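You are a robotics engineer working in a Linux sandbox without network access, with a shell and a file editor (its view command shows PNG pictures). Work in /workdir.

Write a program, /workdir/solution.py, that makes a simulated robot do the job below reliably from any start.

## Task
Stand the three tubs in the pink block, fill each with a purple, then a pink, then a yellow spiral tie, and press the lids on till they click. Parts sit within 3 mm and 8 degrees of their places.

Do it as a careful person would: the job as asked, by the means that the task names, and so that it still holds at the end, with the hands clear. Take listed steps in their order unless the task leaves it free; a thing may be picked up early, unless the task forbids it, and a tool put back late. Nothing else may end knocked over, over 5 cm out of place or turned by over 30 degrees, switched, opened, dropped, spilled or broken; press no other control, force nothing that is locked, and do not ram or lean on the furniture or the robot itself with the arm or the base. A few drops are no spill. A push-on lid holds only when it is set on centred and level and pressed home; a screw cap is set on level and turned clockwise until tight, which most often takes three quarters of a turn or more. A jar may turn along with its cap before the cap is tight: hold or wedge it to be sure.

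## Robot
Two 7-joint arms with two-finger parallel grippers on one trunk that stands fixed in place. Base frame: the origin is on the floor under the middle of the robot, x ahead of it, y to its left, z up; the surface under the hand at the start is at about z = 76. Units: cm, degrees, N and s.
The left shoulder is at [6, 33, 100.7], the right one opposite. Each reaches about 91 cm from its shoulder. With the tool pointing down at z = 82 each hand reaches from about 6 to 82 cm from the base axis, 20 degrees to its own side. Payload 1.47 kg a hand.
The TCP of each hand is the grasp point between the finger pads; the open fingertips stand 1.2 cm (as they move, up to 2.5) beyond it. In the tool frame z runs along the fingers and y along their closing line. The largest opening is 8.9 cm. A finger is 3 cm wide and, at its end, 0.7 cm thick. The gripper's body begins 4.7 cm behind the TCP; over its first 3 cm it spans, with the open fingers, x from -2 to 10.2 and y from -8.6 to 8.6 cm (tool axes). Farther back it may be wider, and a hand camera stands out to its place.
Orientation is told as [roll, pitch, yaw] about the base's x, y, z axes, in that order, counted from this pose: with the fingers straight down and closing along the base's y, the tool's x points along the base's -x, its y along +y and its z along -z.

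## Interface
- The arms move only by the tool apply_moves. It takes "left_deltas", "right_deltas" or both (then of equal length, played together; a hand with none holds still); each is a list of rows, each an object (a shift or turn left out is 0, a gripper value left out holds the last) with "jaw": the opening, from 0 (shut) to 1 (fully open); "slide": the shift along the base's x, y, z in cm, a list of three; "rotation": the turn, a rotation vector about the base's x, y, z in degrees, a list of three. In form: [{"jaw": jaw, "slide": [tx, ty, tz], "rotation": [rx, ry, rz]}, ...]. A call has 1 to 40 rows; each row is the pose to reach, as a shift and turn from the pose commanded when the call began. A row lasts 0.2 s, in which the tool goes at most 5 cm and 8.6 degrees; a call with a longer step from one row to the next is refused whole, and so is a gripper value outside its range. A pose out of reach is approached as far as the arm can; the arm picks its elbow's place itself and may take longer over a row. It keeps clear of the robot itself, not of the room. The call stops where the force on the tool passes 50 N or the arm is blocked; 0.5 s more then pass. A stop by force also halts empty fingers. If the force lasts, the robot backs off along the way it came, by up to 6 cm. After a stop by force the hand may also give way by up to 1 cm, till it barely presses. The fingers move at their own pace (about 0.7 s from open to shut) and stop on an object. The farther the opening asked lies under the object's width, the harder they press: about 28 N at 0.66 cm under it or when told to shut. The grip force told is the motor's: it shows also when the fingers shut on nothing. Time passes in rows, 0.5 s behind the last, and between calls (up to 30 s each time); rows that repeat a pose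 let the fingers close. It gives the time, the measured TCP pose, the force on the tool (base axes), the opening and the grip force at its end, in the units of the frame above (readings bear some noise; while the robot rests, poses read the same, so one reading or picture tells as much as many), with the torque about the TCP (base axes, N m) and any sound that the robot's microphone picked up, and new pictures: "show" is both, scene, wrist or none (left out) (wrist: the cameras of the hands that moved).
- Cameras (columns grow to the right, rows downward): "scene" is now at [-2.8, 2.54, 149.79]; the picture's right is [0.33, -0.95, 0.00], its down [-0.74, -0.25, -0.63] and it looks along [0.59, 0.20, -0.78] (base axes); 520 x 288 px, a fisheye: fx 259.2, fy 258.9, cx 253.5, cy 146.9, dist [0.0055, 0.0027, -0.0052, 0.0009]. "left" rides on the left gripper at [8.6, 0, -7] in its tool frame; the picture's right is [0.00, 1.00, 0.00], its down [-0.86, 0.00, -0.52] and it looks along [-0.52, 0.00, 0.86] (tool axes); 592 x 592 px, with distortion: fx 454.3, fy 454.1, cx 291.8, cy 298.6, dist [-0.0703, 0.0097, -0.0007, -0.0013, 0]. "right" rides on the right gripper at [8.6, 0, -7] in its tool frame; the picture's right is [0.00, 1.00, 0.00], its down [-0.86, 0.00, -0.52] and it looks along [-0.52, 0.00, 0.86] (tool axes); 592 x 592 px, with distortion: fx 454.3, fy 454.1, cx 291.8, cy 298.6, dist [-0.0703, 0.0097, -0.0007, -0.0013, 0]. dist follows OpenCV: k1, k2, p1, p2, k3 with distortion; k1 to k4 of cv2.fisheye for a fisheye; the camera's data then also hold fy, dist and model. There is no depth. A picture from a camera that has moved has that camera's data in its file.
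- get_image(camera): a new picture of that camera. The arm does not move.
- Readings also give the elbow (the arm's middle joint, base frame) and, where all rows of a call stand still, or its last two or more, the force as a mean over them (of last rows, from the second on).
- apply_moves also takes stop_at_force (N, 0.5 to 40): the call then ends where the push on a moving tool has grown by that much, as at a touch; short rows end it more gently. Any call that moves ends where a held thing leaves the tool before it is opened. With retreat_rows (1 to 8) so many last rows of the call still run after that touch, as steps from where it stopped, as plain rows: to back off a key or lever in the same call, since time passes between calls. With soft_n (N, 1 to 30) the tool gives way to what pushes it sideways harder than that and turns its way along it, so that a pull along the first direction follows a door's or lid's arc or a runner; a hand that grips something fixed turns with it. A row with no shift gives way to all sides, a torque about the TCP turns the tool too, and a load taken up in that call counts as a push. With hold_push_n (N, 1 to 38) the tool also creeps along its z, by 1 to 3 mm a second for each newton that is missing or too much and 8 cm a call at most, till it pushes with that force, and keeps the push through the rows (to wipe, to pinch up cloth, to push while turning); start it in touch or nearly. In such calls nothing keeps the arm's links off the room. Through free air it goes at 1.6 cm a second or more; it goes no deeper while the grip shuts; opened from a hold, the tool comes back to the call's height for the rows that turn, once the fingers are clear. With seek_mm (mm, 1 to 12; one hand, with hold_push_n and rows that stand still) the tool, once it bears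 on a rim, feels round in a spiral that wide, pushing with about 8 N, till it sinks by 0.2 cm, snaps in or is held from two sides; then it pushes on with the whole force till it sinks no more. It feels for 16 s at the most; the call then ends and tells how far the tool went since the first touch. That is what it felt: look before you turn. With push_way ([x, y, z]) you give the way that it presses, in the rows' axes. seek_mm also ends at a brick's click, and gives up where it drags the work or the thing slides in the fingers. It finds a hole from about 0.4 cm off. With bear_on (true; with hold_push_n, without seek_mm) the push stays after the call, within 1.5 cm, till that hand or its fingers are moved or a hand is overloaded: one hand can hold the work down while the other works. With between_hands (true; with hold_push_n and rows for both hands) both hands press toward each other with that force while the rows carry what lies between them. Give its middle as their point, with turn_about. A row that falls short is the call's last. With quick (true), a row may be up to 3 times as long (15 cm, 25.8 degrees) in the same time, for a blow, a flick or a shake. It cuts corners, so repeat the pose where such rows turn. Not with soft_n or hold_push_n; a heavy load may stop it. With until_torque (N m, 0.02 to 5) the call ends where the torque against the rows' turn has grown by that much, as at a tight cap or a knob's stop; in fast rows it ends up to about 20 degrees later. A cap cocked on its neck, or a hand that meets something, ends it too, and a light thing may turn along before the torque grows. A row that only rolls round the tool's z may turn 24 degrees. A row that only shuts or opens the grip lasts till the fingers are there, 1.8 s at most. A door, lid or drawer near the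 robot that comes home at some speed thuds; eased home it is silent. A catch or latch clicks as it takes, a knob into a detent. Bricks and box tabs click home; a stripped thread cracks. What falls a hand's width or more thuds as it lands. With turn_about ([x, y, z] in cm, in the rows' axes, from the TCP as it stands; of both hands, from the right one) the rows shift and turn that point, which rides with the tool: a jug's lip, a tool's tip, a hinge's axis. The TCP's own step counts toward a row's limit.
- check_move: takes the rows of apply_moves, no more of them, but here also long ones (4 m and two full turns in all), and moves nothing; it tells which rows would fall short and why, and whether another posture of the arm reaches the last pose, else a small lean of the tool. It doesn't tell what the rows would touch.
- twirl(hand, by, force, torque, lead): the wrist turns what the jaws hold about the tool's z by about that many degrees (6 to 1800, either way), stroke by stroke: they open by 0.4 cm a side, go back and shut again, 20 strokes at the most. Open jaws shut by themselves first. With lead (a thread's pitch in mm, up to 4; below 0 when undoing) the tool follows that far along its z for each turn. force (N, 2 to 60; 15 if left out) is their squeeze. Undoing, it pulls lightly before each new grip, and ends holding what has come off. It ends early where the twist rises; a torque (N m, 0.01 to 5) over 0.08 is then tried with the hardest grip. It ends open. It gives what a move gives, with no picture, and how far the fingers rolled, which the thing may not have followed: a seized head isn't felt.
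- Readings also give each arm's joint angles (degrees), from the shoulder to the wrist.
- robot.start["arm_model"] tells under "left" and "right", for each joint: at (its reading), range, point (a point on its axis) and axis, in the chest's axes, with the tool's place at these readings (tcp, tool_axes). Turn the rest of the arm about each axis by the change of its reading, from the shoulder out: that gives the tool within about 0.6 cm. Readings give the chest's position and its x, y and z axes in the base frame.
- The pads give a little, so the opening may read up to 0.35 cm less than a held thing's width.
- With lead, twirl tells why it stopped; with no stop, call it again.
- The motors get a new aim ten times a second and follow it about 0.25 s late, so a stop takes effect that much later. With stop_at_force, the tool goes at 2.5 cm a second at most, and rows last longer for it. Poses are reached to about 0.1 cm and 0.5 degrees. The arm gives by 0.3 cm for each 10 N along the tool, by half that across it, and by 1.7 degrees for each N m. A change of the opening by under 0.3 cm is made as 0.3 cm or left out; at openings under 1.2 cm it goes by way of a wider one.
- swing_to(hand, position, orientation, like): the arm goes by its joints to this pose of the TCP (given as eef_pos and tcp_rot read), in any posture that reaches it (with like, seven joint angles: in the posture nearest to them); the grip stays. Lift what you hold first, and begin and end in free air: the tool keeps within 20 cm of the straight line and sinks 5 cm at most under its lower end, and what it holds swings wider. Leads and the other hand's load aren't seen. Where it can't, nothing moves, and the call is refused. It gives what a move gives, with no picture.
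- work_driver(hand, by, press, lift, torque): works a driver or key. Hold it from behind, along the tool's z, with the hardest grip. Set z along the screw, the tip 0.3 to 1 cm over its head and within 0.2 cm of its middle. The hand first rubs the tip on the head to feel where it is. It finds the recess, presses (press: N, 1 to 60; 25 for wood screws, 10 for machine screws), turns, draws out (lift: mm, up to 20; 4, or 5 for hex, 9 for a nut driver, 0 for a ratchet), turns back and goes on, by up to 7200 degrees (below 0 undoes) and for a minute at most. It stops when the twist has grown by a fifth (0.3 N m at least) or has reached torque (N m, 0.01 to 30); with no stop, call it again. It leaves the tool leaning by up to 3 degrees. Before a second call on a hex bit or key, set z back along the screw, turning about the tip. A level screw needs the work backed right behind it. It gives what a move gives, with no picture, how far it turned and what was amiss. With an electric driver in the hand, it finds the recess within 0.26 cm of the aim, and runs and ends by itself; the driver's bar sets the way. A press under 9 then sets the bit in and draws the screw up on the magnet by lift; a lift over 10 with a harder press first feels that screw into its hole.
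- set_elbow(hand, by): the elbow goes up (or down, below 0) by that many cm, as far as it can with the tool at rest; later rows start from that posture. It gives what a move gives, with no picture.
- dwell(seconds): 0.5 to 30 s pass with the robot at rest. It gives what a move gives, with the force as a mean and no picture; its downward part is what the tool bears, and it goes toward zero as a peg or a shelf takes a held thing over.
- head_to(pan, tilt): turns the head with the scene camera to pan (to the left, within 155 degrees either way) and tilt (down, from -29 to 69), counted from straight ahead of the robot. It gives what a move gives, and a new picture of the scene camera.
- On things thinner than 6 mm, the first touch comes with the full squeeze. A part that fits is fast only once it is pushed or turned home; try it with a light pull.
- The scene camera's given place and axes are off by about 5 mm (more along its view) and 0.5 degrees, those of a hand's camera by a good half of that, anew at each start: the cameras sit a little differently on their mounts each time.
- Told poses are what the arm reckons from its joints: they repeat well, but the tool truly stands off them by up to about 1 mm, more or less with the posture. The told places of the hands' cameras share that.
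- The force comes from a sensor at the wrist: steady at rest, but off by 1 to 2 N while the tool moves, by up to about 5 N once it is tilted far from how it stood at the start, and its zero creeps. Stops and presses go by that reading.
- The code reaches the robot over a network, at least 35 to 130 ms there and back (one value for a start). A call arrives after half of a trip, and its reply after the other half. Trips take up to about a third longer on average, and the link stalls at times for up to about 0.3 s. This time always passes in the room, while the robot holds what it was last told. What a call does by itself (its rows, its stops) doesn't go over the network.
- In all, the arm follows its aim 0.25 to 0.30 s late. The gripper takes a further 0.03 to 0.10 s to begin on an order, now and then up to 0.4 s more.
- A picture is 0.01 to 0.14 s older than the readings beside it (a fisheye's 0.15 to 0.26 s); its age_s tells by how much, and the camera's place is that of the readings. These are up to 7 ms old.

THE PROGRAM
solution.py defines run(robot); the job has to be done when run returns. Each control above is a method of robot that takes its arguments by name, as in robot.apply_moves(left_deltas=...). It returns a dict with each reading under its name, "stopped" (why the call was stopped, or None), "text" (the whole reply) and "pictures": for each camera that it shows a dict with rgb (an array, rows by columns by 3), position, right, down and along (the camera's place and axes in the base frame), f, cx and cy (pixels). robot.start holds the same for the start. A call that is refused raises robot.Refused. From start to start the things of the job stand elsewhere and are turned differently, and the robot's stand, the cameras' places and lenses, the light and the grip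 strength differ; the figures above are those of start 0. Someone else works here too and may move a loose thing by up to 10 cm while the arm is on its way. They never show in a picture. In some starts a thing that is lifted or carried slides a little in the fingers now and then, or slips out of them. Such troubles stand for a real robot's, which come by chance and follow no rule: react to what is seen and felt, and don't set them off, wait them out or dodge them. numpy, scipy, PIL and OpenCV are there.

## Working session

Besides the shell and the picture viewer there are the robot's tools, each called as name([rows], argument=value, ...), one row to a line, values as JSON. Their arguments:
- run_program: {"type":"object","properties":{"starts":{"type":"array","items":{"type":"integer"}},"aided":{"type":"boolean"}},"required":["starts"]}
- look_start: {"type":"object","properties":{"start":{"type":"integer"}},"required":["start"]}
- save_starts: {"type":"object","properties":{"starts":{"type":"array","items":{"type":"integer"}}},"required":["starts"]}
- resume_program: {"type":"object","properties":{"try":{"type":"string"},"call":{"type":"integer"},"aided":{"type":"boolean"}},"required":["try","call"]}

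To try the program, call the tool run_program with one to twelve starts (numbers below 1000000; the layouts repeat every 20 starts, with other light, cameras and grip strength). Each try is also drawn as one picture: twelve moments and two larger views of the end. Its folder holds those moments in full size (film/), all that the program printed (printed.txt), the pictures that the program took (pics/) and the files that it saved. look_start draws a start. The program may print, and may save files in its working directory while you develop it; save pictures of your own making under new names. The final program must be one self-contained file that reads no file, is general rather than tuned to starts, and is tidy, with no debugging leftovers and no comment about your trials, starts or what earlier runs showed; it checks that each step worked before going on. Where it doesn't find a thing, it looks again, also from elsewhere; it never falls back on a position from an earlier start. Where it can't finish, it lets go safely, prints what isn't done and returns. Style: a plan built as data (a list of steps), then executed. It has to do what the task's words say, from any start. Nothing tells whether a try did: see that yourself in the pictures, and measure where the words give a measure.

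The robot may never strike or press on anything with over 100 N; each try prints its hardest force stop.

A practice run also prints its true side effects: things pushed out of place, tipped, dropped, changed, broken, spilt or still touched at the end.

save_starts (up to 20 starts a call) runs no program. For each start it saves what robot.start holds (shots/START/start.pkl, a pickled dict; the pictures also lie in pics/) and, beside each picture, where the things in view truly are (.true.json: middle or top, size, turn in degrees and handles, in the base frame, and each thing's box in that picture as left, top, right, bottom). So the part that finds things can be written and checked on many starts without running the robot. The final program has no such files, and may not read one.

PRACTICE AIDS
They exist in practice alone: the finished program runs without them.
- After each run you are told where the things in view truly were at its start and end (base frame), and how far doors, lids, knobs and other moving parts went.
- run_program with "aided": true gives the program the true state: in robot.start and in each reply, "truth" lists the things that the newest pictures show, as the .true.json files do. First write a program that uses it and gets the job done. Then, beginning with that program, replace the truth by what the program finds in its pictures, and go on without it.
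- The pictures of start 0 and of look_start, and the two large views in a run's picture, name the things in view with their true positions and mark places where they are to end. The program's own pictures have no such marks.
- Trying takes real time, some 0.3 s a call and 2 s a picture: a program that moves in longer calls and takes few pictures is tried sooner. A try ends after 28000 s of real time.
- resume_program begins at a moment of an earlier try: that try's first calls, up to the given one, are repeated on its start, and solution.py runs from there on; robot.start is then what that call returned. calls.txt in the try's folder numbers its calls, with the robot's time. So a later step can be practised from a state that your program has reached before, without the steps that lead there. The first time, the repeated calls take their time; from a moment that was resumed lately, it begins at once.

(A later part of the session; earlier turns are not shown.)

```bash
cd /workdir && cat src/a_head.py src/d_job.py
```

```text
"""Builds the spiral tie display: three tubs in the block, three ties in each, lids pressed on.

Lengths are in cm, angles in degrees and forces in N, in the base frame unless said otherwise.
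"""
from contextlib import suppress
from dataclasses import dataclass, field
from itertools import cycle, product

import cv2
import numpy as np
from scipy.ndimage import gaussian_filter, gaussian_filter1d, maximum_filter
from scipy.optimize import least_squares
from scipy.signal import fftconvolve
from scipy.spatial.transform import Rotation


@dataclass(frozen=True)
class Kind:
    """The size of a sort of part and how it is handled."""
    radius: float
    height: float
    opening: float       # the fingers fit round it at this opening
    grip: float          # the opening asked to hold it
    grip_height: float   # of the fingertips over its underside
    push_opening: float  # the fingertips bear on its top at this opening
    least_score: float   # it counts as seen from this agreement with a picture on


TUB = Kind(2.35, 3.6, opening=5.9, grip=4.22, grip_height=1.75, push_opening=3.9, least_score=0.3)
LID = Kind(2.68, 1.25, opening=6.5, grip=5.0, grip_height=0.2, push_opening=2.4, least_score=0.45)
TIE = Kind(1.82, 0.92, opening=4.6, grip=3.22, grip_height=0.1, push_opening=0.0, least_score=0.18)

# The things on the table.
TABLE = 76.0
BLOCK_LENGTH, BLOCK_WIDTH, BLOCK_TOP = 24.4, 8.4, TABLE + 2.0
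SOCKETS = ("right", "middle", "left")
SOCKET_PITCH, SOCKET_RADIUS, SOCKET_FLOOR = 7.8, 2.43, TABLE + 0.6
TUB_WALL, TUB_FLOOR, RIM_TOP = 0.2, 0.4, SOCKET_FLOOR + TUB.height
LID_BEVEL, LID_TOP = 0.11, RIM_TOP + 0.42
TIE_RING, TIE_COIL = 1.36, 0.46
BASIN_FLOOR, BASIN_TOP = TABLE + 0.42, TABLE + 6.0
BASIN_FLOOR_RADIUS, BASIN_MOUTH_RADIUS, BASIN_RADIUS = 8.7, 10.4, 11.5
CARD_WIDTH, CARD_DEPTH, CARD_HEIGHT = 42.0, 19.3, 26.5
COLOURS = ("purple", "pink", "yellow")
# For each colour: its hue, how far that may be off, and its least saturation.
HUES = {"purple": (266, 32, 0.22), "pink": (336, 34, 0.2), "yellow": (52, 28, 0.25), "blue": (197, 20, 0.3)}

# The hands, in the tool frame.
FULL_OPENING = 8.88
CAMERA_PLACE = np.array([8.58, 0.0, -7.04])
CAMERA_AXES = np.array([[0, 1, 0], [-0.8562, 0, -0.5166], [-0.5166, 0, 0.8562]]).T
# Straight edges of a finger's outline, from the middle of its pad's tip: (from, to, samples).
FINGER_EDGES = (
    ((-1.52, 0.015, -0.6), (-1.52, 0.015, -3.1), 12),
    ((1.05, 0.004, -0.193), (-1.05, 0.004, -0.193), 10),
    ((1.5, 0.56, -0.244), (1.5, 0.32, -0.244), 4),
    ((1.57, 0.688, -1.4), (1.57, 0.688, -0.5), 6),
    ((0.757, 1.387, -3.0), (0.757, 1.387, -1.3), 8),
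)
# Boxes round a finger and its links, from the same point: (low corner, high corner).
FINGER_BOXES = (
    ((-1.6, 0.0, -4.2), (1.6, 0.7, 0.0)),
    ((-0.8, 0.7, -4.2), (0.8, 1.4, -0.8)),
    ((-1.6, 0.3, -5.4), (1.6, 1.9, -3.9)),
    ((-1.6, 1.0, -7.5), (1.6, 4.3, -4.9)),
)
# Boxes round the gripper's body, its camera and the wrist, from the TCP.
BODY_BOXES = (
    ((-2.0, -5.5, -8.0), (2.0, 5.5, -4.7)),
    ((2.0, -2.2, -10.0), (10.3, 2.2, -4.7)),
    ((-6.0, -3.0, -13.0), (-2.0, 3.0, -7.5)),
    ((-4.5, -5.0, -30.0), (4.5, 5.0, -10.0)),
)
UP = np.array([0.0, 0.0, 1.0])

REACH = 69.0              # how far from its shoulder a hand works with ease, seen from above
HOVER = 8.0               # a part gets its first close look from this far above the grip
DRAG = 3.5                # a part that cannot be gripped where it lies is dragged this far
TIE_RUBS = (4, 8, 12)     # the forces with which a tie that is askew in its tub is rubbed down
LID_PRESSES = (30, 38)    # the forces with which a lid is pressed till it clicks
ATTEMPTS = 8

# Hand poses (x, y, z, roll, pitch, yaw) from which the table is surveyed, and where a hand waits.
LOOKOUTS = {
    "right": ((54, -14, 108, 0, 0, 0), (32, -14, 112, 0, 0, 0)),
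    "left": ((38, 48, 112, 0, 0, 40), (55, 42, 108, 0, 0, 25), (48, 18, 111, 0, 0, 0), (30, 16, 110, 0, 0, 0)),
}
# Each further survey is made from other places; y and yaw count away from the other arm.
LOOKOUT_SHIFTS = ((0, 0, 0, 0, 0, 0), (-4, 7, -5, 0, 0, 20), (-2, -7, -3, 0, 0, 0))
RESTS = {"right": (32, -50, 112, 0, 0, -55), "left": (32, 52, 112, 0, 0, 55)}


# ------------------------------------------------------------------------------------ geometry

def unit(vector):
    return vector / np.maximum(np.linalg.norm(vector, axis=-1, keepdims=True), 1e-9)


def at_height(point, z):
    return np.array([point[0], point[1], z], float)


def apart(a, b):
    """The distance of two points, seen from above."""
    return float(np.hypot(a[0] - b[0], a[1] - b[1]))


def bearing(vector):
    return float(np.degrees(np.arctan2(vector[1], vector[0])))


def turn(axis, angle):
    return Rotation.from_rotvec(np.asarray(axis, float) * angle, degrees=True).as_matrix()


def spokes(count, axis=UP):
    """Unit vectors spread evenly round an axis."""
    first = unit(np.cross([0.0, 1.0, 0.0] if abs(axis[1]) < 0.9 else UP, axis))
    angles = np.linspace(0, 2 * np.pi, count, endpoint=False)[:, None]
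    return np.cos(angles) * first + np.sin(angles) * np.cross(axis, first)


def tip_reach(opening):
    """How far the fingertips stand beyond the TCP; their links swing them out as they shut."""
    return float(np.sqrt(5.5 ** 2 - (opening / 2 - 0.9) ** 2) - 3.0)


def on_fingers(points, opening):
    """Points given from a pad's tip, as they lie on the two fingers in the tool frame."""
    points = np.asarray(points, float) + [0, opening / 2, tip_reach(opening)]
    return [points * [1, side, 1] for side in (-1, 1)]


def box_points(low, high, spacing):
    ticks = [np.linspace(a, b, int(np.ceil((b - a) / spacing)) + 1) for a, b in zip(low, high)]
    return np.stack(np.meshgrid(*ticks), -1).reshape(-1, 3)


@dataclass(eq=False)
class Part:
    """A tub, a lid or a tie (named by its colour), with its middle and its upward axis."""
    name: str
    centre: np.ndarray
    score: float = 1.0
    axis: np.ndarray = field(default_factory=UP.copy)

    @property
    def kind(self):
        return {"tub": TUB, "lid": LID}.get(self.name, TIE)

    @property
    def certainty(self):
        return self.score / self.kind.least_score

    @property
    def underside(self):
        return self.centre[2] - self.kind.height / 2

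    @property
    def tilt(self):
        return float(np.degrees(np.arccos(np.clip(self.axis[2], -1, 1))))

    def hull(self, margin=0.0):
        """Points round the part's top and bottom."""
        ring = self.centre + (self.kind.radius + margin) * spokes(16, self.axis)
        return np.concatenate([ring + end * self.kind.height / 2 * self.axis for end in (-1, 1)])

    def clashes(self, other):
        """Whether two sightings are too close to be of two parts; ties of two colours may overlap."""
        overlap = 2.6 if self.kind is other.kind and self.name != other.name else 0.8
        return apart(self.centre, other.centre) < self.kind.radius + other.kind.radius - overlap


@dataclass
class Block:
    """The middle of the block's top and the bearing of its short side."""
    top: np.ndarray
    yaw: float
    score: float = 0.0

    def socket(self, name):
        return self.top + turn(UP, self.yaw)[:, 1] * SOCKET_PITCH * (SOCKETS.index(name) - 1)

    def outline(self):
        """Points on the edges of the top face, and the way off that face at each."""
        points, outward = [], []
        for side in (-1, 1):
            for t in np.linspace(-0.48, 0.48, 60):
                points.append([side * BLOCK_WIDTH / 2, t * BLOCK_LENGTH, 0])
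                outward.append([side, 0, 0])
            for t in np.linspace(-0.45, 0.45, 28):
                points.append([t * BLOCK_WIDTH, side * BLOCK_LENGTH / 2, 0])
                outward.append([0, side, 0])
        for row in (-1, 0, 1):
            points.extend(spokes(36) * SOCKET_RADIUS + [0, row * SOCKET_PITCH, 0])
            outward.extend(-spokes(36))
        axes = turn(UP, self.yaw)
        return np.array(points) @ axes.T + self.top, np.array(outward) @ axes.T


# -------------------------------------------------------------------------------------- the job

class Job:
    def __init__(self, robot):
        self.scene = Scene()
        self.arms = [Arm(robot, "right"), Arm(robot, "left")]
        self.arm = self.arms[0]  # the one at work
        self.lookout_shifts = cycle(LOOKOUT_SHIFTS)
        self.failed_grips = []

    # Getting about.

    def room(self, poses, points, apart_from=None):
        cloud = np.concatenate([points @ tool_axes(pose).T + pose[:3] for pose in poses])
        return self.scene.gaps(cloud, apart_from).min()

    def bypass(self, arm, goal):
        """The pose by way of which a load passes over the fewest things that it could fall on."""
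        start, end, block = at_height(arm.aim, BASIN_FLOOR), at_height(goal, BASIN_FLOOR), self.scene.block

        def cost(via):
            total = 30 * max(0, (via - block.top) @ turn(UP, block.yaw)[:, 0], apart(via, arm.shoulder) - REACH)
            for a, b in ((start, via), (via, end)):
                gaps = self.scene.gaps(np.linspace(a, b, 25)) - arm.load.kind.radius
                total += apart(a, b) * (1 + 5 * np.clip(1 - gaps, 0, 3).mean())
            return total

        via = min((start + end) / 2 + box_points((-16, -16, 0), (16, 16, 0), 2), key=cost)
        share = apart(start, via) / (apart(start, via) + apart(via, end) + 1e-6)
        yaws = arm.yaws(via)
        return np.r_[via, 0, 0, np.clip(arm.aim[5] + share * (goal[5] - arm.aim[5]), yaws.min(), yaws.max())]

    def route(self, arm, goal):
        """The lowest plain way to a pose that keeps the hand clear, if need be round the block's front."""
        block = self.scene.block
        if block is None:
            return [raised_to(arm.aim, goal[2]), goal]
        points = hand_points(arm.reading("opening") if arm.load else FULL_OPENING)
        points = np.concatenate([points, arm.load.hull()]) if arm.load else points
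        forward, routes = turn(UP, block.yaw)[:, 0], []
        direct = [self.bypass(arm, goal)] if arm.load else []
        detour = [shifted(pose, -max(0.0, (pose[:3] - block.top) @ forward + BLOCK_WIDTH) * forward)
                  for pose in (arm.aim, goal)]
        lowest = (max if arm.load else min)(arm.aim[2], goal[2])
        for z, vias in product(np.arange(lowest, TABLE + 38, 1.0), (direct, detour)):
            path = [raised_to(pose, z) for pose in (arm.aim, *vias, goal)]
            poses = [pose for pose in arm.steps(path, 3, 15) if pose[2] > z - 0.01]
            routes.append((self.room(poses, points), path + [goal]))
            if routes[-1][0] > 1.5:
                break
        return max(routes, key=lambda route: route[0])[1]

    def rest(self, arm):
        pose = np.array(RESTS[arm.side], float)
        if np.abs(arm.aim - pose).max() > 5:
            arm.move(self.route(arm, pose), pace=4.8)

    def use(self, arm):
        """Makes this the arm at work; the other one goes out of the way."""
        for other in self.arms:
            if other is not arm:
                self.rest(other)
        self.arm = arm
        arm.straighten()

    def travel(self, goal, opening=None):
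        arm = self.arm
        arm.move(self.route(arm, goal), pace=2.5 if arm.load else 4.8, opening=opening, pause=1)

    # Finding things.

    def survey(self):
        """Looks over the whole table with both hands."""
        shift, views = np.array(next(self.lookout_shifts), float), []
        for arm in self.arms:
            self.use(arm)
            pictures = []
            for pose in LOOKOUTS[arm.side]:
                self.travel(pose + shift * [1, arm.sign, 1, 1, 1, arm.sign], FULL_OPENING)
                pictures.append(arm.picture())
            if not arm.mount.any():
                raw = [View(*picture, arm.mount, arm.balance) for picture in pictures]
                arm.mount, arm.balance = calibrate(raw), white_balance(raw)
            views += [View(*picture, arm.mount, arm.balance) for picture in pictures]
        self.scene.card = spot_card(views) or self.scene.card
        for view in views:
            self.scene.note_basins(view)
        if not self.scene.note_block(*views):
            raise Trouble("the pink block is not in sight")
        self.scene.note_parts(*views)

    def stock(self, name):
        """The clearest loose parts of that name, as many as are still wanted, and how many are missing."""
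        wanted = len(SOCKETS) - sum(each == name for each, _ in self.scene.fitted)
        parts = [part for part in self.scene.loose if part.name == name
                 and any(apart(part.centre, arm.shoulder) < REACH + 8 for arm in self.arms)]
        parts = sorted(parts, key=lambda each: -each.score)[:wanted]
        return parts, wanted - len(parts)

    def choose(self, name):
        """A part of that name that lies on the block, or else the rightmost one."""
        parts, missing = self.stock(name)
        if missing:
            self.survey()
            parts, _ = self.stock(name)
        if not parts:
            raise Trouble("none is in sight")
        return min(parts, key=lambda part: (part.underside < BLOCK_TOP - 0.5, part.centre[1]))

    def find_again(self, view, part):
        """A part as a closer view shows it, or as it was if something stands in the line of sight."""
        self.scene.note_basins(view)
        self.scene.loose.remove(part)
        for each in self.scene.note_parts(view):
            if each.name == part.name and apart(each.centre, part.centre) < 1.2:
                return each
        sighting = locate(view, part)
        if sighting.certainty > 1.4:
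            part = sighting
        elif self.scene.gaps(part.centre + np.outer(range(4, 10), unit(view.eye - part.centre))).min() > 1.5:
            raise Trouble("it is no longer where it was seen")
        self.scene.loose.append(part)
        return part

    # Picking up and laying down.

    def grip_poses(self, part, ample, offsets=(0.0,)):
        """The poses for holding a part where it is: first those with ample room that are square to the block."""
        kind, options = part.kind, []
        points = hand_points(kind.opening)
        middle = at_height(part.centre, part.underside + kind.grip_height + tip_reach(2 * kind.radius))
        for yaw, offset in product(self.arm.yaws(middle), offsets):
            pose = np.r_[middle + offset * turn(UP, yaw)[:, 0], 0, 0, yaw]
            failures = sum(apart(pose, each) < 1.5 and abs(yaw - each[5]) < 12 for each in self.failed_grips)
            merit = min(self.room([pose], points, middle), ample) - 0.002 * abs(yaw - self.scene.block.yaw)
            options.append((merit + min(merit, 0.2) - 1.2 * abs(offset) - 0.5 * failures, pose))
        return [pose for _, pose in sorted(options, key=lambda option: -option[0])]

    def reachable_grip(self, arm, part):
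        self.use(arm)
        for pose in self.grip_poses(part, 1.2, (0.0, -0.5, 0.5))[:40:2]:
            if arm.can_follow(self.route(arm, lifted(pose, HOVER)) + [pose]):
                return pose
        return None

    def stance(self, part, tips, openings):
        """The way from a part to more room, and a pose on that side of it with the fingertips at that height."""
        low, options = at_height(part.centre, tips - 0.5), []
        way = max(spokes(36), key=lambda ray: self.scene.gaps(np.linspace(low, low + DRAG * ray, 4), low).sum())
        middle = at_height(part.centre, tips + tip_reach(min(openings)))
        points = np.concatenate([hand_points(opening) for opening in openings])
        for yaw, offset in product(self.arm.yaws(middle), np.arange(0, 1.8, 0.25)):
            pose = np.r_[middle + offset * way, 0, 0, yaw]
            merit = 3 * min(self.room([pose], points, middle), 0.15) - 0.4 * offset
            options.append((merit - 0.01 * abs((yaw - bearing(way) + 90) % 180 - 90) - 0.001 * abs(yaw), pose))
        return way, max(options, key=lambda option: option[0])[1]

    def loosen(self, part):
        """Drags a part with the fingertips to where it has more room."""
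        arm, kind = self.arm, part.kind
        way, pose = self.stance(part, part.underside + kind.height, [kind.push_opening])
        self.travel(lifted(pose, 5), kind.push_opening)
        if arm.move([lifted(pose, -0.6)], pace=0.4, touch=2.5) and arm.aim[2] < pose[2] + 2:
            arm.wipe([DRAG * way], 2.5)

    def salvage(self, part):
        """Grips a part that lies askew across its slope, if it is there, and lays it on the table."""
        arm, kind = self.arm, part.kind
        floor = BASIN_FLOOR if self.scene.in_basin(part.centre) else TABLE
        _, pose = self.stance(part, max(part.centre[2] - 1, floor + 0.2), [kind.grip, kind.opening + 0.8])
        self.travel(lifted(pose, 5), kind.opening + 0.8)
        if arm.move([pose], pace=0.4, touch=3):
            arm.move([lifted(arm.aim, 0.15)])
        arm.set_fingers(kind.grip)
        if kind.grip + 0.15 < arm.reading("opening") < 2 * kind.radius + 0.3:
            arm.load = Part(part.name, (tip_reach(kind.grip) + kind.grip_height - kind.height / 2) * UP)
            arm.move([lifted(arm.aim, 3)], pace=0.4)
            self.set_down()
        else:
            arm.set_fingers(kind.opening)

    def close_in(self, part, pose):
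        """Lowers the fingers round a part by sight; gives the part as last seen, and whether they got there."""
        arm, offset = self.arm, pose[:3] - part.centre
        self.travel(lifted(pose, HOVER), part.kind.opening)
        for above in (2.8, 0.0):
            view = arm.look()
            part = self.find_again(view, part)
            pose[:2] = (arm.pose()[:3] + part.centre + offset - view.tcp)[:2]
            if self.scene.gaps(part.centre[None], part.centre)[0] < part.kind.radius - 0.45:
                return part, False
            if arm.move([raised_to(pose, arm.aim[2]), lifted(pose, above)], pace=0.5, pause=1, touch=4):
                if arm.aim[2] > pose[2] + 0.3:
                    return part, False
                arm.move([lifted(arm.aim, 0.15)])
        return part, True

    def pick(self, part, pose):
        """Grips a part and lifts it a little; one that cannot be gripped is loosened for the next attempt."""
        arm, kind, offset = self.arm, part.kind, part.centre - pose[:3]
        part, reached = self.close_in(part, pose)
        if reached:
            arm.set_fingers(kind.grip)
        if not reached or abs(arm.reading("opening") - 2 * kind.radius) > 0.26:
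            self.failed_grips.append(pose)
            arm.set_fingers(kind.opening)
            self.loosen(part)
            raise Trouble("it could not be gripped where it lay")
        self.scene.loose.remove(part)
        arm.load = Part(part.name, at_height(offset, part.centre[2] - arm.pose()[2]) @ tool_axes(pose))
        arm.move([lifted(arm.aim, 1.5)], pace=0.75)

    def holding_pose(self, target):
        """The pose that puts the load in the target's place."""
        pose = self.grip_poses(target, 0.35)[0]
        pose[:3] = target.centre - tool_axes(pose) @ self.arm.load.centre
        return pose

    def free_spot(self):
        """An empty place on the table before the block that both hands reach."""
        block = self.scene.block

        def merit(spot):
            overreach = max(0, *(apart(spot, arm.shoulder) - REACH + 4 for arm in self.arms))
            room = self.scene.gaps(at_height(spot, TABLE)[None])[0]
            return min(room, 7) - 0.03 * apart(spot, block.top) - overreach - 20 * self.scene.in_basin(spot)

        return max(block.top + box_points((-24, -18, 0), (-8, 14, 0), 1.5), key=merit)

    def set_down(self):
        """Lays the load on the table."""
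        arm = self.arm
        part = Part(arm.load.name, at_height(self.free_spot(), TABLE + arm.load.kind.height / 2))
        pose = self.holding_pose(part)
        self.travel(lifted(pose, 2))
        arm.move([lifted(pose, -0.1)], pace=0.25, touch=3)
        arm.move([lifted(arm.aim, 0.1)])
        arm.release()
        self.scene.loose.append(part)
        arm.move([lifted(pose, 5)], pace=1.5)
        return part

    def fetch(self, part, socket, may_relay=True):
        """Picks a part up with a hand that reaches the socket; the other one may first bring it nearer."""
        goal = self.scene.block.socket(socket)

        def stretch(arm):
            return max(apart(part.centre, arm.shoulder), apart(goal, arm.shoulder))

        carriers = [arm for arm in sorted(self.arms, key=stretch) if stretch(arm) < REACH]
        helper = min(self.arms, key=lambda arm: apart(part.centre, arm.shoulder))
        for arm in carriers + [helper] * may_relay:
            pose = self.reachable_grip(arm, part)
            if pose is not None:
                self.pick(part, pose)
                if apart(goal, arm.shoulder) > REACH:
                    self.fetch(self.set_down(), socket, may_relay=False)
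                return
        raise Trouble("it is out of reach")

    # Work at the block.

    def line_up(self, socket, underside):
        """Brings the load over a socket by sight, with its underside at that height."""
        arm, kind = self.arm, self.arm.load.kind
        target = self.scene.seat(arm.load.name, socket)
        if kind is TIE:
            target.centre[2] = underside + kind.height / 2
        pose = self.holding_pose(target)
        self.travel(raised_to(lifted(pose, underside - target.underside + 1.0), RIM_TOP + 3.4))
        for tolerance in (0.05, 0.07, 0.1, 0.13, 0.17, 0.2):
            view = arm.look()
            held = arm.held(view)
            if held.certainty < 1 or held.tilt > 5:
                raise Trouble("it sits askew in the fingers")
            if not self.scene.note_block(view, cover=held):
                raise Trouble("the block is no longer where it was seen")
            error = self.scene.block.socket(socket) + (underside + kind.height / 2 - BLOCK_TOP) * UP - held.centre
            if np.hypot(*error[:2]) < tolerance and abs(error[2]) < tolerance + 0.1:
                return
            arm.move([shifted(arm.aim, error * [1, 1, 0]), shifted(arm.aim, error)], pace=0.5, pause=1, touch=5)
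        raise Trouble("it could not be lined up")

    def deliver(self, socket):
        """Guides a tub or lid onto its seat and lets go; a tie is let go at the tub's mouth."""
        arm, kind = self.arm, self.arm.load.kind
        underside = (BLOCK_TOP if kind is TUB else RIM_TOP) + 0.2
        self.line_up(socket, underside)
        if kind is not TIE:
            start, depth = arm.aim, underside - self.scene.seat(arm.load.name, socket).underside
            for nudge in [np.zeros(3), *0.13 * spokes(4), *0.25 * spokes(6)]:
                above = shifted(start, nudge)
                arm.move([raised_to(arm.aim, start[2]), above, lifted(above, -depth - 0.3)], pace=0.2, touch=3.5)
                if arm.pose()[2] < start[2] - 0.7:
                    break
            else:
                raise Trouble("it caught on the edge")
        arm.release()

    def inspect(self, name, socket):
        """The part as it is seen at its seat from above; None if it is not there."""
        arm = self.arm
        above = arm.upright_at(at_height(self.scene.block.socket(socket), RIM_TOP + 7))
        arm.move([raised_to(arm.aim, above[2]), above], pace=1.5, pause=1)
        view = arm.look()
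        self.scene.note_block(view, cover=self.scene.seat(name, socket) if name == "lid" else None)
        part = locate(view, self.scene.seat(name, socket), with_foot=False)
        return part if part.certainty > 1 else None

    def push(self, part, force, rub=False):
        """Presses on a part with the fingertips, and may rub it; tells how much higher it stood than thought."""
        arm, kind = self.arm, part.kind
        top = arm.upright_at(part.centre + (kind.height / 2 + tip_reach(kind.push_opening)) * UP)
        arm.move([raised_to(top, RIM_TOP + 5)], pace=0.8, opening=kind.push_opening, pause=2)
        arm.move([lifted(top, -0.4 - 0.07 * force)], pace=0.3, touch=force)
        proud = arm.pose()[2] - top[2]
        if rub:
            arm.wipe([*0.4 * spokes(8), *0.4 * spokes(8), np.zeros(3)], force)
        arm.move([raised_to(arm.aim, RIM_TOP + 5)], pace=1.0)
        arm.set_fingers(kind.opening)
        return proud

    def settle(self, name, socket):
        """Tells whether a part sits in its seat. If it is askew, a tie is rubbed down, a tub or lid taken off."""
        part, seat = self.inspect(name, socket), self.scene.seat(name, socket)
        seen = part is not None and apart(part.centre, seat.centre) < 0.25
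        proud = float(not seen) if seat.kind is TUB else self.push(seat, 3)
        for force in TIE_RUBS:
            if seat.kind is TIE and proud > 0.4:
                self.push(seat, force, rub=True)
                proud = self.push(seat, 3)
        if proud > 0.4 and seat.kind is TIE:
            raise Trouble("it lies askew in the tub")
        if proud > 0.4:
            self.salvage(Part(name, seat.centre + UP))
        return (-0.4 if seen else -0.12) < proud <= 0.4

    def retrieve(self, name, socket):
        """Seeks a part that went missing under the hand, and tells whether it has ended up in its seat."""
        arm, views = self.arm, []
        place, seat = arm.aim, self.scene.block.socket(socket)
        if name != "tub":
            for side in (-3, 3):
                self.travel(shifted(raised_to(place, TABLE + 20), tool_axes(place) @ [2, side, 0]), FULL_OPENING)
                views.append(arm.look())
            stray = self.scene.spot_stray(views, name)
            if stray and apart(stray.centre, seat) > 1.2:
                self.salvage(stray)
                raise Trouble("it lay askew")
            place = stray.centre if stray else place
        return apart(place, seat) < SOCKET_PITCH - 1 and self.settle(name, socket)

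    # The steps of the plan.

    def put_in(self, name, socket):
        _, missing = self.stock(name)
        if not (missing and self.retrieve(name, socket)):
            self.fetch(self.choose(name), socket)
            self.arm.sounds = ""
            self.deliver(socket)
            if not self.settle(name, socket):
                raise Trouble("it did not land in its place")
        self.scene.fitted.append((name, socket))

    def press_home(self, name, socket):
        for force in LID_PRESSES:
            self.push(self.scene.seat(name, socket), force)
            if "snap" in self.arm.sounds and self.inspect(name, socket):
                return
        raise Trouble("it did not click")

    def recover(self):
        """Lifts the hand clear, takes a fresh look and lays down what it still holds."""
        arm = self.arm
        arm.move([raised_to(arm.aim, TABLE + 12)], pace=1.5)
        arm.move([raised_to(arm.aim, TABLE + 20)], opening=None if arm.load else FULL_OPENING, pause=1)
        view = arm.look()
        self.scene.note_basins(view)
        if self.scene.note_block(view) or self.scene.block:
            if arm.load:
                self.set_down()
            else:
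                self.scene.note_parts(view)

    def withdraw(self):
        if self.arm.load:
            self.set_down()
        for arm in self.arms:
            self.rest(arm)


@dataclass(frozen=True)
class Step:
    label: str
    action: object
    arguments: tuple = ()
    needs: tuple = ()  # the labels of the steps that have to be done first


def build_plan():
    plan = [Step("look over the table", Job.survey)]
    last = dict.fromkeys(SOCKETS, plan[0].label)
    stages = [[("stand a tub in the {} socket", Job.put_in, "tub")]]
    stages += [[(f"put a {colour} tie in the {{}} tub", Job.put_in, colour)] for colour in COLOURS]
    stages += [[("set a lid on the {} tub", Job.put_in, "lid"), ("press the {} lid home", Job.press_home, "lid")]]
    for stage, socket in product(stages, SOCKETS):
        for label, action, name in stage:
            plan.append(Step(label.format(socket), action, (name, socket), (last[socket],)))
            last[socket] = plan[-1].label
    return plan + [Step("take the hands clear", Job.withdraw)]


def attempt(job, step, mishaps):
    """Tries a step, with a recovery after each mishap, and tells whether it was done."""
    for _ in range(ATTEMPTS):
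        try:
            step.action(job, *step.arguments)
            return True
        except mishaps as mishap:
            print(f"{step.label}: {mishap}")
            with suppress(*mishaps):
                job.recover()
    return False


def run(robot):
    job, plan, done = Job(robot), build_plan(), set()
    for step in plan:
        if done.issuperset(step.needs) and attempt(job, step, (Trouble, robot.Refused)):
            done.add(step.label)
    undone = [step.label for step in plan if step.label not in done]
    print("Not done: " + "; ".join(undone) if undone else "All three tubs are filled and closed.")
```

```bash
cd /workdir && cat src/b_vision.py
```

```text
# -------------------------------------------------------------------------------------- vision

class View:
    """A picture of a hand's camera. mount corrects the camera's told place and axes."""

    def __init__(self, picture, opening, mount, balance):
        self.picture, self.opening, self.masks = picture, opening, {}
        self.told_axes = np.column_stack([picture[k] for k in ("right", "down", "along")])
        self.tool = self.told_axes @ CAMERA_AXES.T
        self.tcp = picture["position"] - self.tool @ CAMERA_PLACE
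        self.remount(mount)
        self.rgb = picture["rgb"].astype(np.float32) * np.float32(balance)
        self.grey = self.rgb.mean(2)
        self.tone = np.log(cv2.GaussianBlur(self.rgb, (0, 0), 0.8) + 20)
        self.grain = float(np.median(np.linalg.norm(self.tone[2:] - self.tone[:-2], axis=2))) + 0.01
        self.clear = np.ones(self.grey.shape, np.float32)
        self.clear = self.clear_of(self.from_tool(points) for box in FINGER_BOXES
                                   for points in on_fingers(box_points(*box, 0.5), opening))

    def remount(self, mount):
        self.eye = self.picture["position"] + self.told_axes @ mount[:3]
        self.axes = self.told_axes @ turn(mount[3:], 1)
        return self

    def from_tool(self, points):
        return points @ self.tool.T + self.tcp

    def project(self, points):
        local = (points - self.eye) @ self.axes
        depth = np.maximum(local[..., 2], 1e-3)
        x, y = np.clip(local[..., 0] / depth, -2, 2), np.clip(local[..., 1] / depth, -2, 2)
        k1, k2, p1, p2, k3 = self.picture["dist"]
        r2 = x * x + y * y
        scale = 1 + r2 * (k1 + r2 * (k2 + r2 * k3))
        u = x * scale + 2 * p1 * x * y + p2 * (r2 + 2 * x * x)
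        v = y * scale + 2 * p2 * x * y + p1 * (r2 + 2 * y * y)
        return np.stack([self.picture["f"] * u + self.picture["cx"],
                         self.picture["fy"] * v + self.picture["cy"]], -1)

    def clear_of(self, bodies):
        """An image that is 1 where neither a finger nor one of these convex bodies is."""
        clear = self.clear.copy()
        for points in bodies:
            cv2.fillConvexPoly(clear, cv2.convexHull(self.project(points).astype(np.int32)), 0)
        return clear

    def seen(self, points, parts=()):
        """Which points lie in the picture and not behind a finger or one of these parts."""
        return sample(self.clear_of(part.hull() for part in parts), self.project(points)) > 0.99

    def normals(self, points, tangents, outward):
        """The pixels of edge points, and the unit vectors across the edge on its outward side."""
        pixels = self.project(points)
        across = unit(self.project(points + 0.01 * tangents) - pixels)[..., ::-1] * [1, -1]
        side = np.sum((self.project(points + 0.01 * outward) - pixels) * across, -1, keepdims=True)
        return pixels, np.where(side < 0, -across, across)

    def colour(self, name):
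        """An image that is 1 where the picture has that colour."""
        if name not in self.masks:
            unclipped = np.where(self.picture["rgb"] > 251, np.float32(272), self.rgb)
            soft = cv2.GaussianBlur(unclipped, (0, 0), 1.5 if name in ("block", "card") else 0.6)
            red, green, blue = cv2.split(soft)
            hue, saturation, value = cv2.split(cv2.cvtColor(soft, cv2.COLOR_RGB2HSV))
            if name == "black":
                mask = value < 0.45 * np.median(value)
            elif name == "lid":
                mask = (saturation < 0.2) & (value > min(1.3 * np.median(value[saturation < 0.3]), 235))
            elif name == "block":
                mask = ((red + blue) / 2 - green > 0.06 * value + 2) & (red > green + 8)
            elif name == "card":
                mask = (green - blue > 0.035 * value) | (self.picture["rgb"][..., 1] > 242)
            else:
                middle, spread, least = HUES[name]
                mask = (np.abs((hue - middle + 180) % 360 - 180) < spread) & (saturation > least) & (value > 25)
            self.masks[name] = mask * self.clear * (self.roughness() if name == "pink" else 1)
        return self.masks[name]

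    def roughness(self):
        """An image that is 1 on a tie's coils and 0 on smooth faces, such as the block's."""
        red = self.tone[..., 0]
        variance = gaussian_filter(red ** 2, 1.5) - gaussian_filter(red, 1.5) ** 2
        return np.clip(np.sqrt(np.maximum(variance, 0)) / 0.08 - 0.4, 0, 1)


def sample(image, pixels):
    """The image's values at pixels of any array shape; zero outside of it."""
    flat = pixels.reshape(-1, 2).astype(np.float32)
    rows = np.pad(flat, ((0, -len(flat) % 512), (0, 0))).reshape(-1, 512, 2)
    values = cv2.remap(image, rows, None, cv2.INTER_LINEAR)
    return values.reshape(-1, *image.shape[2:])[:len(flat)].reshape(pixels.shape[:-1] + image.shape[2:])


def find_steps(image, pixels, across, reach):
    """Where the image falls most steeply along each normal within reach, and how steeply."""
    offsets = np.arange(-reach - 2, reach + 2.01, 0.5)
    profiles = sample(image, pixels[:, None] + offsets[:, None] * across[:, None])
    fall = -2 * gaussian_filter1d(profiles, 1.6, axis=1, order=1)
    rows, best = np.arange(len(pixels)), fall[:, 4:-4].argmax(1) + 4
    before, peak, after = fall[rows, best - 1], fall[rows, best], fall[rows, best + 1]
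    shift = offsets[best] + 0.25 * (before - after) / np.minimum(before - 2 * peak + after, -1e-6)
    inside = (pixels.min(1) > reach + 3) & (pixels.max(1) < min(image.shape) - reach - 4)
    return pixels + shift[:, None] * across, peak * (inside & (peak >= before) & (peak >= after))


def calibrate(views):
    """Finds how a camera really sits on its hand from the outline of the open fingers."""
    edges = [np.linspace(a, b, count) for a, b, count in FINGER_EDGES]
    along = np.concatenate([np.gradient(edge, axis=0) for edge in edges])
    view = views[0].remount(np.zeros(6))
    points = view.from_tool(np.concatenate(on_fingers(np.concatenate(edges), view.opening)))
    tangents = np.concatenate([-along * [1, -1, 1], along]) @ view.tool.T
    inward = np.cross(tangents, points - view.eye)
    image = np.mean([each.grey for each in views], 0)

    across = view.normals(points, tangents, inward)[1]
    shifts = box_points((-1, -1, -1), (1, 1, 1), 0.08) * [1, 1, 1.8]
    pixels = view.project(points - (shifts @ view.told_axes.T)[:, None])
    soft = gaussian_filter(np.log(image + 10), 1.5)
    contrast = sample(soft, pixels - 4 * across) - sample(soft, pixels + 4 * across)
    mount = np.r_[shifts[np.clip(contrast, -0.7, 0.7).mean(1).argmax()], 0, 0, 0]
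    likely_error = np.array([0.2, 0.2, 0.45, 0.25, 0.25, 0.25])
    for reach in (7, 4, 2):
        pixels, across = view.remount(mount).normals(points, tangents, inward)
        found, strength = find_steps(image, pixels, across, reach)

        def misfit(guess):
            gaps = np.sum((view.remount(guess).project(points) - found) * across, 1)
            return np.r_[gaps[strength > 4], 0.4 * guess / likely_error]

        mount = least_squares(misfit, mount, loss="soft_l1", f_scale=reach / 3).x
    return mount


def white_balance(views):
    """The gains that turn the table, which fills most of these views, grey."""
    pixels = np.concatenate([view.rgb[view.clear > 0][::7] for view in views])
    dull = pixels[(np.ptp(pixels, axis=1) < 0.3 * pixels.max(1)) & (pixels.max(1) < 245)]
    tint = np.median(dull / dull.mean(1, keepdims=True), 0)
    return 1 / tint


class Chart:
    """A level grid over the table, on which pictures are laid out as if seen from above."""

    def __init__(self, low, high, cell=0.1):
        self.low, self.cell = np.array(low[:2], float), cell
        ticks = [np.arange(low[k], high[k], cell) for k in (0, 1)]
        self.xy = np.stack(np.meshgrid(*ticks, indexing="ij"), -1)

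    def pixels(self, view, z):
        return view.project(np.dstack([self.xy, np.full(self.xy.shape[:2], z)]))

    def ring_mean(self, image, inner, outer, harmonic=0):
        """For each cell, the mean of the image over a ring round it, or a harmonic along the ring."""
        half = int(outer / self.cell) + 2
        x, y = np.mgrid[-half:half + 1, -half:half + 1] * self.cell
        radius = np.hypot(x, y)
        kernel = np.clip(np.minimum(radius - inner, outer - radius) / self.cell + 0.5, 0, 1)
        kernel = kernel / kernel.sum() * (np.exp(-1j * harmonic * np.arctan2(y, x)) if harmonic else 1)
        return fftconvolve(image, kernel, "same")

    def circle_votes(self, view, z, inner, outer):
        """For each cell, how much of a ring at height z is covered by edges that run round it."""
        pixels = self.pixels(view, z)
        valid = cv2.erode(sample(view.clear, pixels), np.ones((9, 9))) > 0.99
        if not valid.any():
            return np.zeros(valid.shape)
        image = np.log(sample(gaussian_filter(view.grey, 0.6), pixels) + 20)
        slope = gaussian_filter(image, 0.8, (1, 0)) + 1j * gaussian_filter(image, 0.8, (0, 1))
        grain = 2.5 * np.median(np.abs(slope[valid])) + 1e-3
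        steepest = maximum_filter(np.abs(slope), 3)
        return self.ring_mean(valid * slope ** 2 / (steepest ** 2 + grain ** 2), inner, outer, 2).real

    def peaks(self, score, least, spacing):
        """The places and scores of the score's local maxima, best first."""
        top = (score == maximum_filter(score, int(2 * spacing / self.cell) | 1)) & (score > least)
        return sorted(zip(self.xy[top], score[top]), key=lambda peak: -peak[1])


def round_edges(view, part, with_foot):
    """Points on the edges that a tub or lid shows to this view, their tangents and their spokes."""
    rays = spokes(90, part.axis)
    facing = rays @ unit(np.cross(part.axis, np.cross(view.eye - part.centre, part.axis)))
    top = part.kind.height / 2
    if part.kind is LID:
        rings = [(LID.radius, top - LID_BEVEL, facing < 0.2), (LID.radius, -top, facing > 0.4)]
    else:
        rings = [(TUB.radius, top, facing < 2), (TUB.radius - TUB_WALL, top, facing < 2)]
        rings += [(TUB.radius, -top, facing > 0.3)] * with_foot
    points = np.concatenate([part.centre + z * part.axis + radius * rays[arc] for radius, z, arc in rings])
    outward = np.concatenate([rays[arc] for _, _, arc in rings])
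    return points, np.cross(part.axis, outward), outward


def edge_agreement(view, part, shifts, with_foot):
    """For each shift of a tub or lid, the share of its edges that the picture shows."""
    points, tangents, outward = round_edges(view, part, with_foot)
    shown = view.seen(points)
    if shown.mean() < 0.4:
        return np.zeros(len(shifts))
    across = view.normals(points[shown], tangents[shown], outward[shown])[1]
    pixels = view.project(points[shown] + shifts[:, None])

    def step(offset, way):
        return np.linalg.norm(sample(view.tone, pixels + offset + way)
                              - sample(view.tone, pixels + offset - way), axis=-1)

    sharp = step(0, across)
    beside = np.maximum(step(1.5 * across, across), step(-1.5 * across, across))
    along = step(0, across[:, ::-1] * [1, -1])
    return np.mean((sharp - along) / (np.maximum(np.maximum(sharp, beside), along) + view.grain), 1)


def tie_agreement(view, part, shifts):
    """For each shift of a tie, how well its colour ends at the outer and inner outline of the ring."""
    rays = spokes(132, part.axis)
    core = part.centre + TIE_RING * rays
    sideways = unit(np.cross(np.cross(part.axis, rays), core - view.eye))
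    mask = gaussian_filter(view.colour(part.name), 1.0)
    score = 0
    for side in (-sideways, sideways):
        for depth in (0.04, 0.12):
            for sign in (1, -1):
                points = core + (TIE_COIL - sign * depth) * side
                score += sign * sample(mask, view.project(points + shifts[:, None])).mean(1)
    return score / 4


def best_shift(view, part, shifts, with_foot=True):
    if part.kind is TIE:
        score = tie_agreement(view, part, shifts)
    else:
        score = edge_agreement(view, part, shifts, with_foot)
    return Part(part.name, part.centre + shifts[score.argmax()], float(score.max()), part.axis)


def locate(view, part, span=0.5, with_foot=True):
    """The part, shifted level by up to span to where it agrees best with the view."""
    for step in (span / 8, span / 32):
        part = best_shift(view, part, box_points((-span, -span, 0), (span, span, 0), step), with_foot)
        span = step * 1.5
    return part


def locate_held_tie(view, tie):
    """A tie's size tells little of its distance, so a clear shift up the picture is read as a slide down."""
    sideways = view.tool[:, 0]
    level = best_shift(view, tie, box_points((-1.2, -0.06, 0), (1.2, 0.06, 0), 0.02) @ view.tool.T)
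    shift = (level.centre - tie.centre) @ sideways
    if shift > 0.17:
        sight = level.centre - view.eye
        level.centre = level.centre + sight * min(shift, 0.4) / abs(sight @ sideways)
    return level


def locate_held(view, part):
    """A held part's pose, allowing for a slide between the pads and a swing about their closing line."""
    if part.kind is TIE:
        return locate_held_tie(view, part)
    closing, sight = view.tool[:, 1], unit(part.centre - view.eye)
    ways = np.array([np.cross(closing, sight), closing, 3 * sight])
    for spans, step, swings in (((1.2, 0, 0.32), 0.04, np.arange(-24, 25, 4)),
                                ((0.1, 0.08, 0.1), 0.02, np.arange(-4, 5, 2)),
                                ((0.03, 0.01, 0.03), 0.01, np.arange(-1.5, 1.6, 0.5))):
        shifts = box_points(-np.array(spans), spans, step) @ ways
        tries = [best_shift(view, Part(part.name, part.centre, axis=turn(closing, swing) @ part.axis), shifts)
                 for swing in swings]
        part = max(tries, key=lambda each: each.score)
    return part


def spot_tubs(view, chart, floor):
    band = TUB.radius - TUB_WALL - 0.1, TUB.radius + 0.1
    rim, foot = chart.circle_votes(view, floor + TUB.height, *band), chart.circle_votes(view, floor + 0.2, *band)
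    score = np.sqrt(np.clip(rim, 0, 1) * np.clip(foot, 0, 1))
    return [Part("tub", at_height(xy, floor + TUB.height / 2)) for xy, _ in chart.peaks(score, 0.1, 2.0)[:12]]


def spot_lids(view, chart, floor):
    white = sample(view.tone.min(2), chart.pixels(view, floor + LID.height))
    score = chart.circle_votes(view, floor + LID.height, LID.radius - 0.2, LID.radius + 0.07)
    around = chart.ring_mean(white, 2.9, 3.3) + 0.15
    for band in ((-1, 1.2), (1.2, 2.0), (2.0, 2.5)):
        score *= chart.ring_mean(white, *band) > around
    score *= chart.ring_mean(white ** 2, -1, 2.2) - chart.ring_mean(white, -1, 2.2) ** 2 < 0.12 ** 2
    return [Part("lid", at_height(xy, floor + LID.height / 2)) for xy, _ in chart.peaks(score, 0.3, 2.5)[:5]]


def spot_ties(view, chart, floor, name):
    z = floor + TIE_COIL
    mask = cv2.morphologyEx(sample(view.colour(name), chart.pixels(view, z)), cv2.MORPH_CLOSE,
                            cv2.getStructuringElement(cv2.MORPH_ELLIPSE, (5, 5)))
    score = (chart.ring_mean(mask, TIE_RING - TIE_COIL, TIE.radius)
             - 0.7 * chart.ring_mean(mask, -1, 0.75) - chart.ring_mean(mask, 1.9, 2.5))
    return [Part(name, at_height(xy, z)) for xy, _ in chart.peaks(score, 0.25, 1.5)[:5]]


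def spot_patches(views, chart, name, hidden):
    """Ties or lids in any attitude: where all views show their colour beside the hidden bodies."""
    masks = [gaussian_filter(view.colour(name) * view.clear_of(hidden), 2) for view in views]
    radius, patches = (LID if name == "lid" else TIE).radius, []
    for z in np.arange(TABLE + 0.5, BASIN_TOP + 1, 0.25):
        shared = np.min([sample(mask, chart.pixels(view, z)) for mask, view in zip(masks, views)], 0)
        score = chart.ring_mean(shared, -1, radius) - 1.5 * chart.ring_mean(shared, radius + 0.3, radius + 1)
        peaks = chart.peaks(gaussian_filter(score, 3), 0.35 if name == "lid" else 0.09, radius)
        patches += [Part(name, at_height(xy, z), share) for xy, share in peaks]
    return patches


def spot_basins(view, chart):
    pixels = chart.pixels(view, BASIN_TOP)
    blue, valid = sample(view.colour("blue"), pixels), sample(view.clear, pixels)
    score = np.minimum(chart.ring_mean(blue, BASIN_RADIUS - 0.6, BASIN_RADIUS),
                       chart.ring_mean(valid - blue, BASIN_RADIUS, BASIN_RADIUS + 0.6))
    score -= chart.ring_mean(valid - blue, BASIN_RADIUS - 0.6, BASIN_RADIUS)
    return chart.peaks(score, 0.25, 10)


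def block_edges(view, block, covers, reach):
    """Searches near the block's outline: the edges found, their normals, which are sound and which in sight."""
    points, outward = block.outline()
    pixels, across = view.normals(points, np.cross(outward, UP), outward)
    found, strength = find_steps(np.ascontiguousarray(view.rgb[..., 0]), pixels, across, reach)
    # A side that is seen almost edge-on has its foot too close to its top to tell them apart.
    side_width = np.sum((view.project(points + (TABLE - BLOCK_TOP) * UP) - pixels) * across, 1)
    visible = view.seen(points, covers) & view.seen(points + 0.3 * outward, covers)
    visible &= (side_width < 1) | (side_width > 12)
    return found, across, visible & (strength > 4), visible


def fit_block(view, block, covers, reaches):
    """Refines the block's pose on its edges; the score counts edges found less edges missed."""
    values = start = np.r_[at_height(block.top, BLOCK_TOP), block.yaw]
    for reach in reaches:
        found, across, used, visible = block_edges(view, Block(values[:3], values[3]), covers, reach)
        if used.sum() < 30:
            return Block(values[:3], values[3])

        def gaps(guess):
            return np.sum((view.project(Block(guess[:3], guess[3]).outline()[0]) - found) * across, 1)[used]

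        def misfit(guess):
            scaled = 3 * gaps(guess) / reach
            return np.r_[np.sign(scaled) * np.sqrt(np.log1p(scaled ** 2)), (guess - start) / [0.3, 0.3, 0.04, 1.0]]

        values = least_squares(misfit, values).x
    score = (np.sum(np.abs(gaps(values)) < 1.0) - 0.4 * visible.sum()) / len(visible)
    return Block(values[:3], values[3], score * (abs(values[2] - BLOCK_TOP) < 0.3))


def blobs(mask, chart, least_area):
    """The outlines of a chart's patches, in cm, largest first."""
    mask = cv2.morphologyEx(np.uint8(mask > 0.5), cv2.MORPH_OPEN, np.ones((3, 3)))
    outlines = cv2.findContours(mask, cv2.RETR_EXTERNAL, cv2.CHAIN_APPROX_NONE)[0]
    outlines = [np.float32(each[:, 0, ::-1] * chart.cell + chart.low) for each in outlines]
    return sorted((each for each in map(cv2.convexHull, outlines) if cv2.contourArea(each) > least_area),
                  key=cv2.contourArea, reverse=True)


def spot_blocks(view, chart, covers):
    """The block fitted to each large pink patch, from either end, since a patch may be cut off."""
    pink, blocks = sample(view.colour("block"), chart.pixels(view, BLOCK_TOP - 0.8)), []
    for outline in blobs(pink, chart, 0.4 * BLOCK_LENGTH * BLOCK_WIDTH)[:3]:
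        middle, (first, second), angle = cv2.minAreaRect(outline)
        yaw = (angle + (90 if first > second else 0) + 90) % 180 - 90
        missing = turn(UP, yaw)[:, 1] * (BLOCK_LENGTH - max(first, second))
        for end in (-0.5, 0.5):
            guess = Block(at_height(middle, BLOCK_TOP) + end * missing, yaw)
            blocks.append(fit_block(view, guess, covers, (14, 10, 5, 2)))
    return blocks


def spot_card(views):
    """The middle of the standing leaflet's front foot and the bearing from its front to its back."""
    half, slope = CARD_WIDTH / 2, np.array([CARD_DEPTH / 2, 0, CARD_HEIGHT])
    edges = [([0, y, 0], unit(slope)) for y in np.linspace(1 - half, half - 1, 14)]
    edges += [([0, side * half, 0] + t * slope, [0, -side, 0]) for side in (-1, 1) for t in (0.06, 0.15, 0.3, 0.5)]
    points, inward = np.array(edges).transpose(1, 0, 2)
    points[:, 2] += TABLE
    best, span = np.array([64.0, 16.0, 0.0]), np.array([24.0, 32.0, 32.0])
    for step in (2.0, 0.8, 0.3):
        poses = best + box_points(-span / [1, 1, 2], span / [1, 1, 2], step) * [1, 1, 2]
        axes = Rotation.from_rotvec(poses * UP, degrees=True).as_matrix().transpose(0, 2, 1)
        score = np.zeros(len(poses))
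        for view in views:
            on, off = (view.project((points + way * step * inward) @ axes + poses[:, None] * [1, 1, 0])
                       for way in (1, -1))
            shown = sample(view.clear, on) * sample(view.clear, off)
            score += np.mean(shown * (sample(view.colour("card"), on) - sample(view.colour("card"), off)), 1)
        best, span = poses[score.argmax()], step * np.array([2, 2, 4])
    return (at_height(best, TABLE), best[2]) if score.max() > 0.3 else None
```

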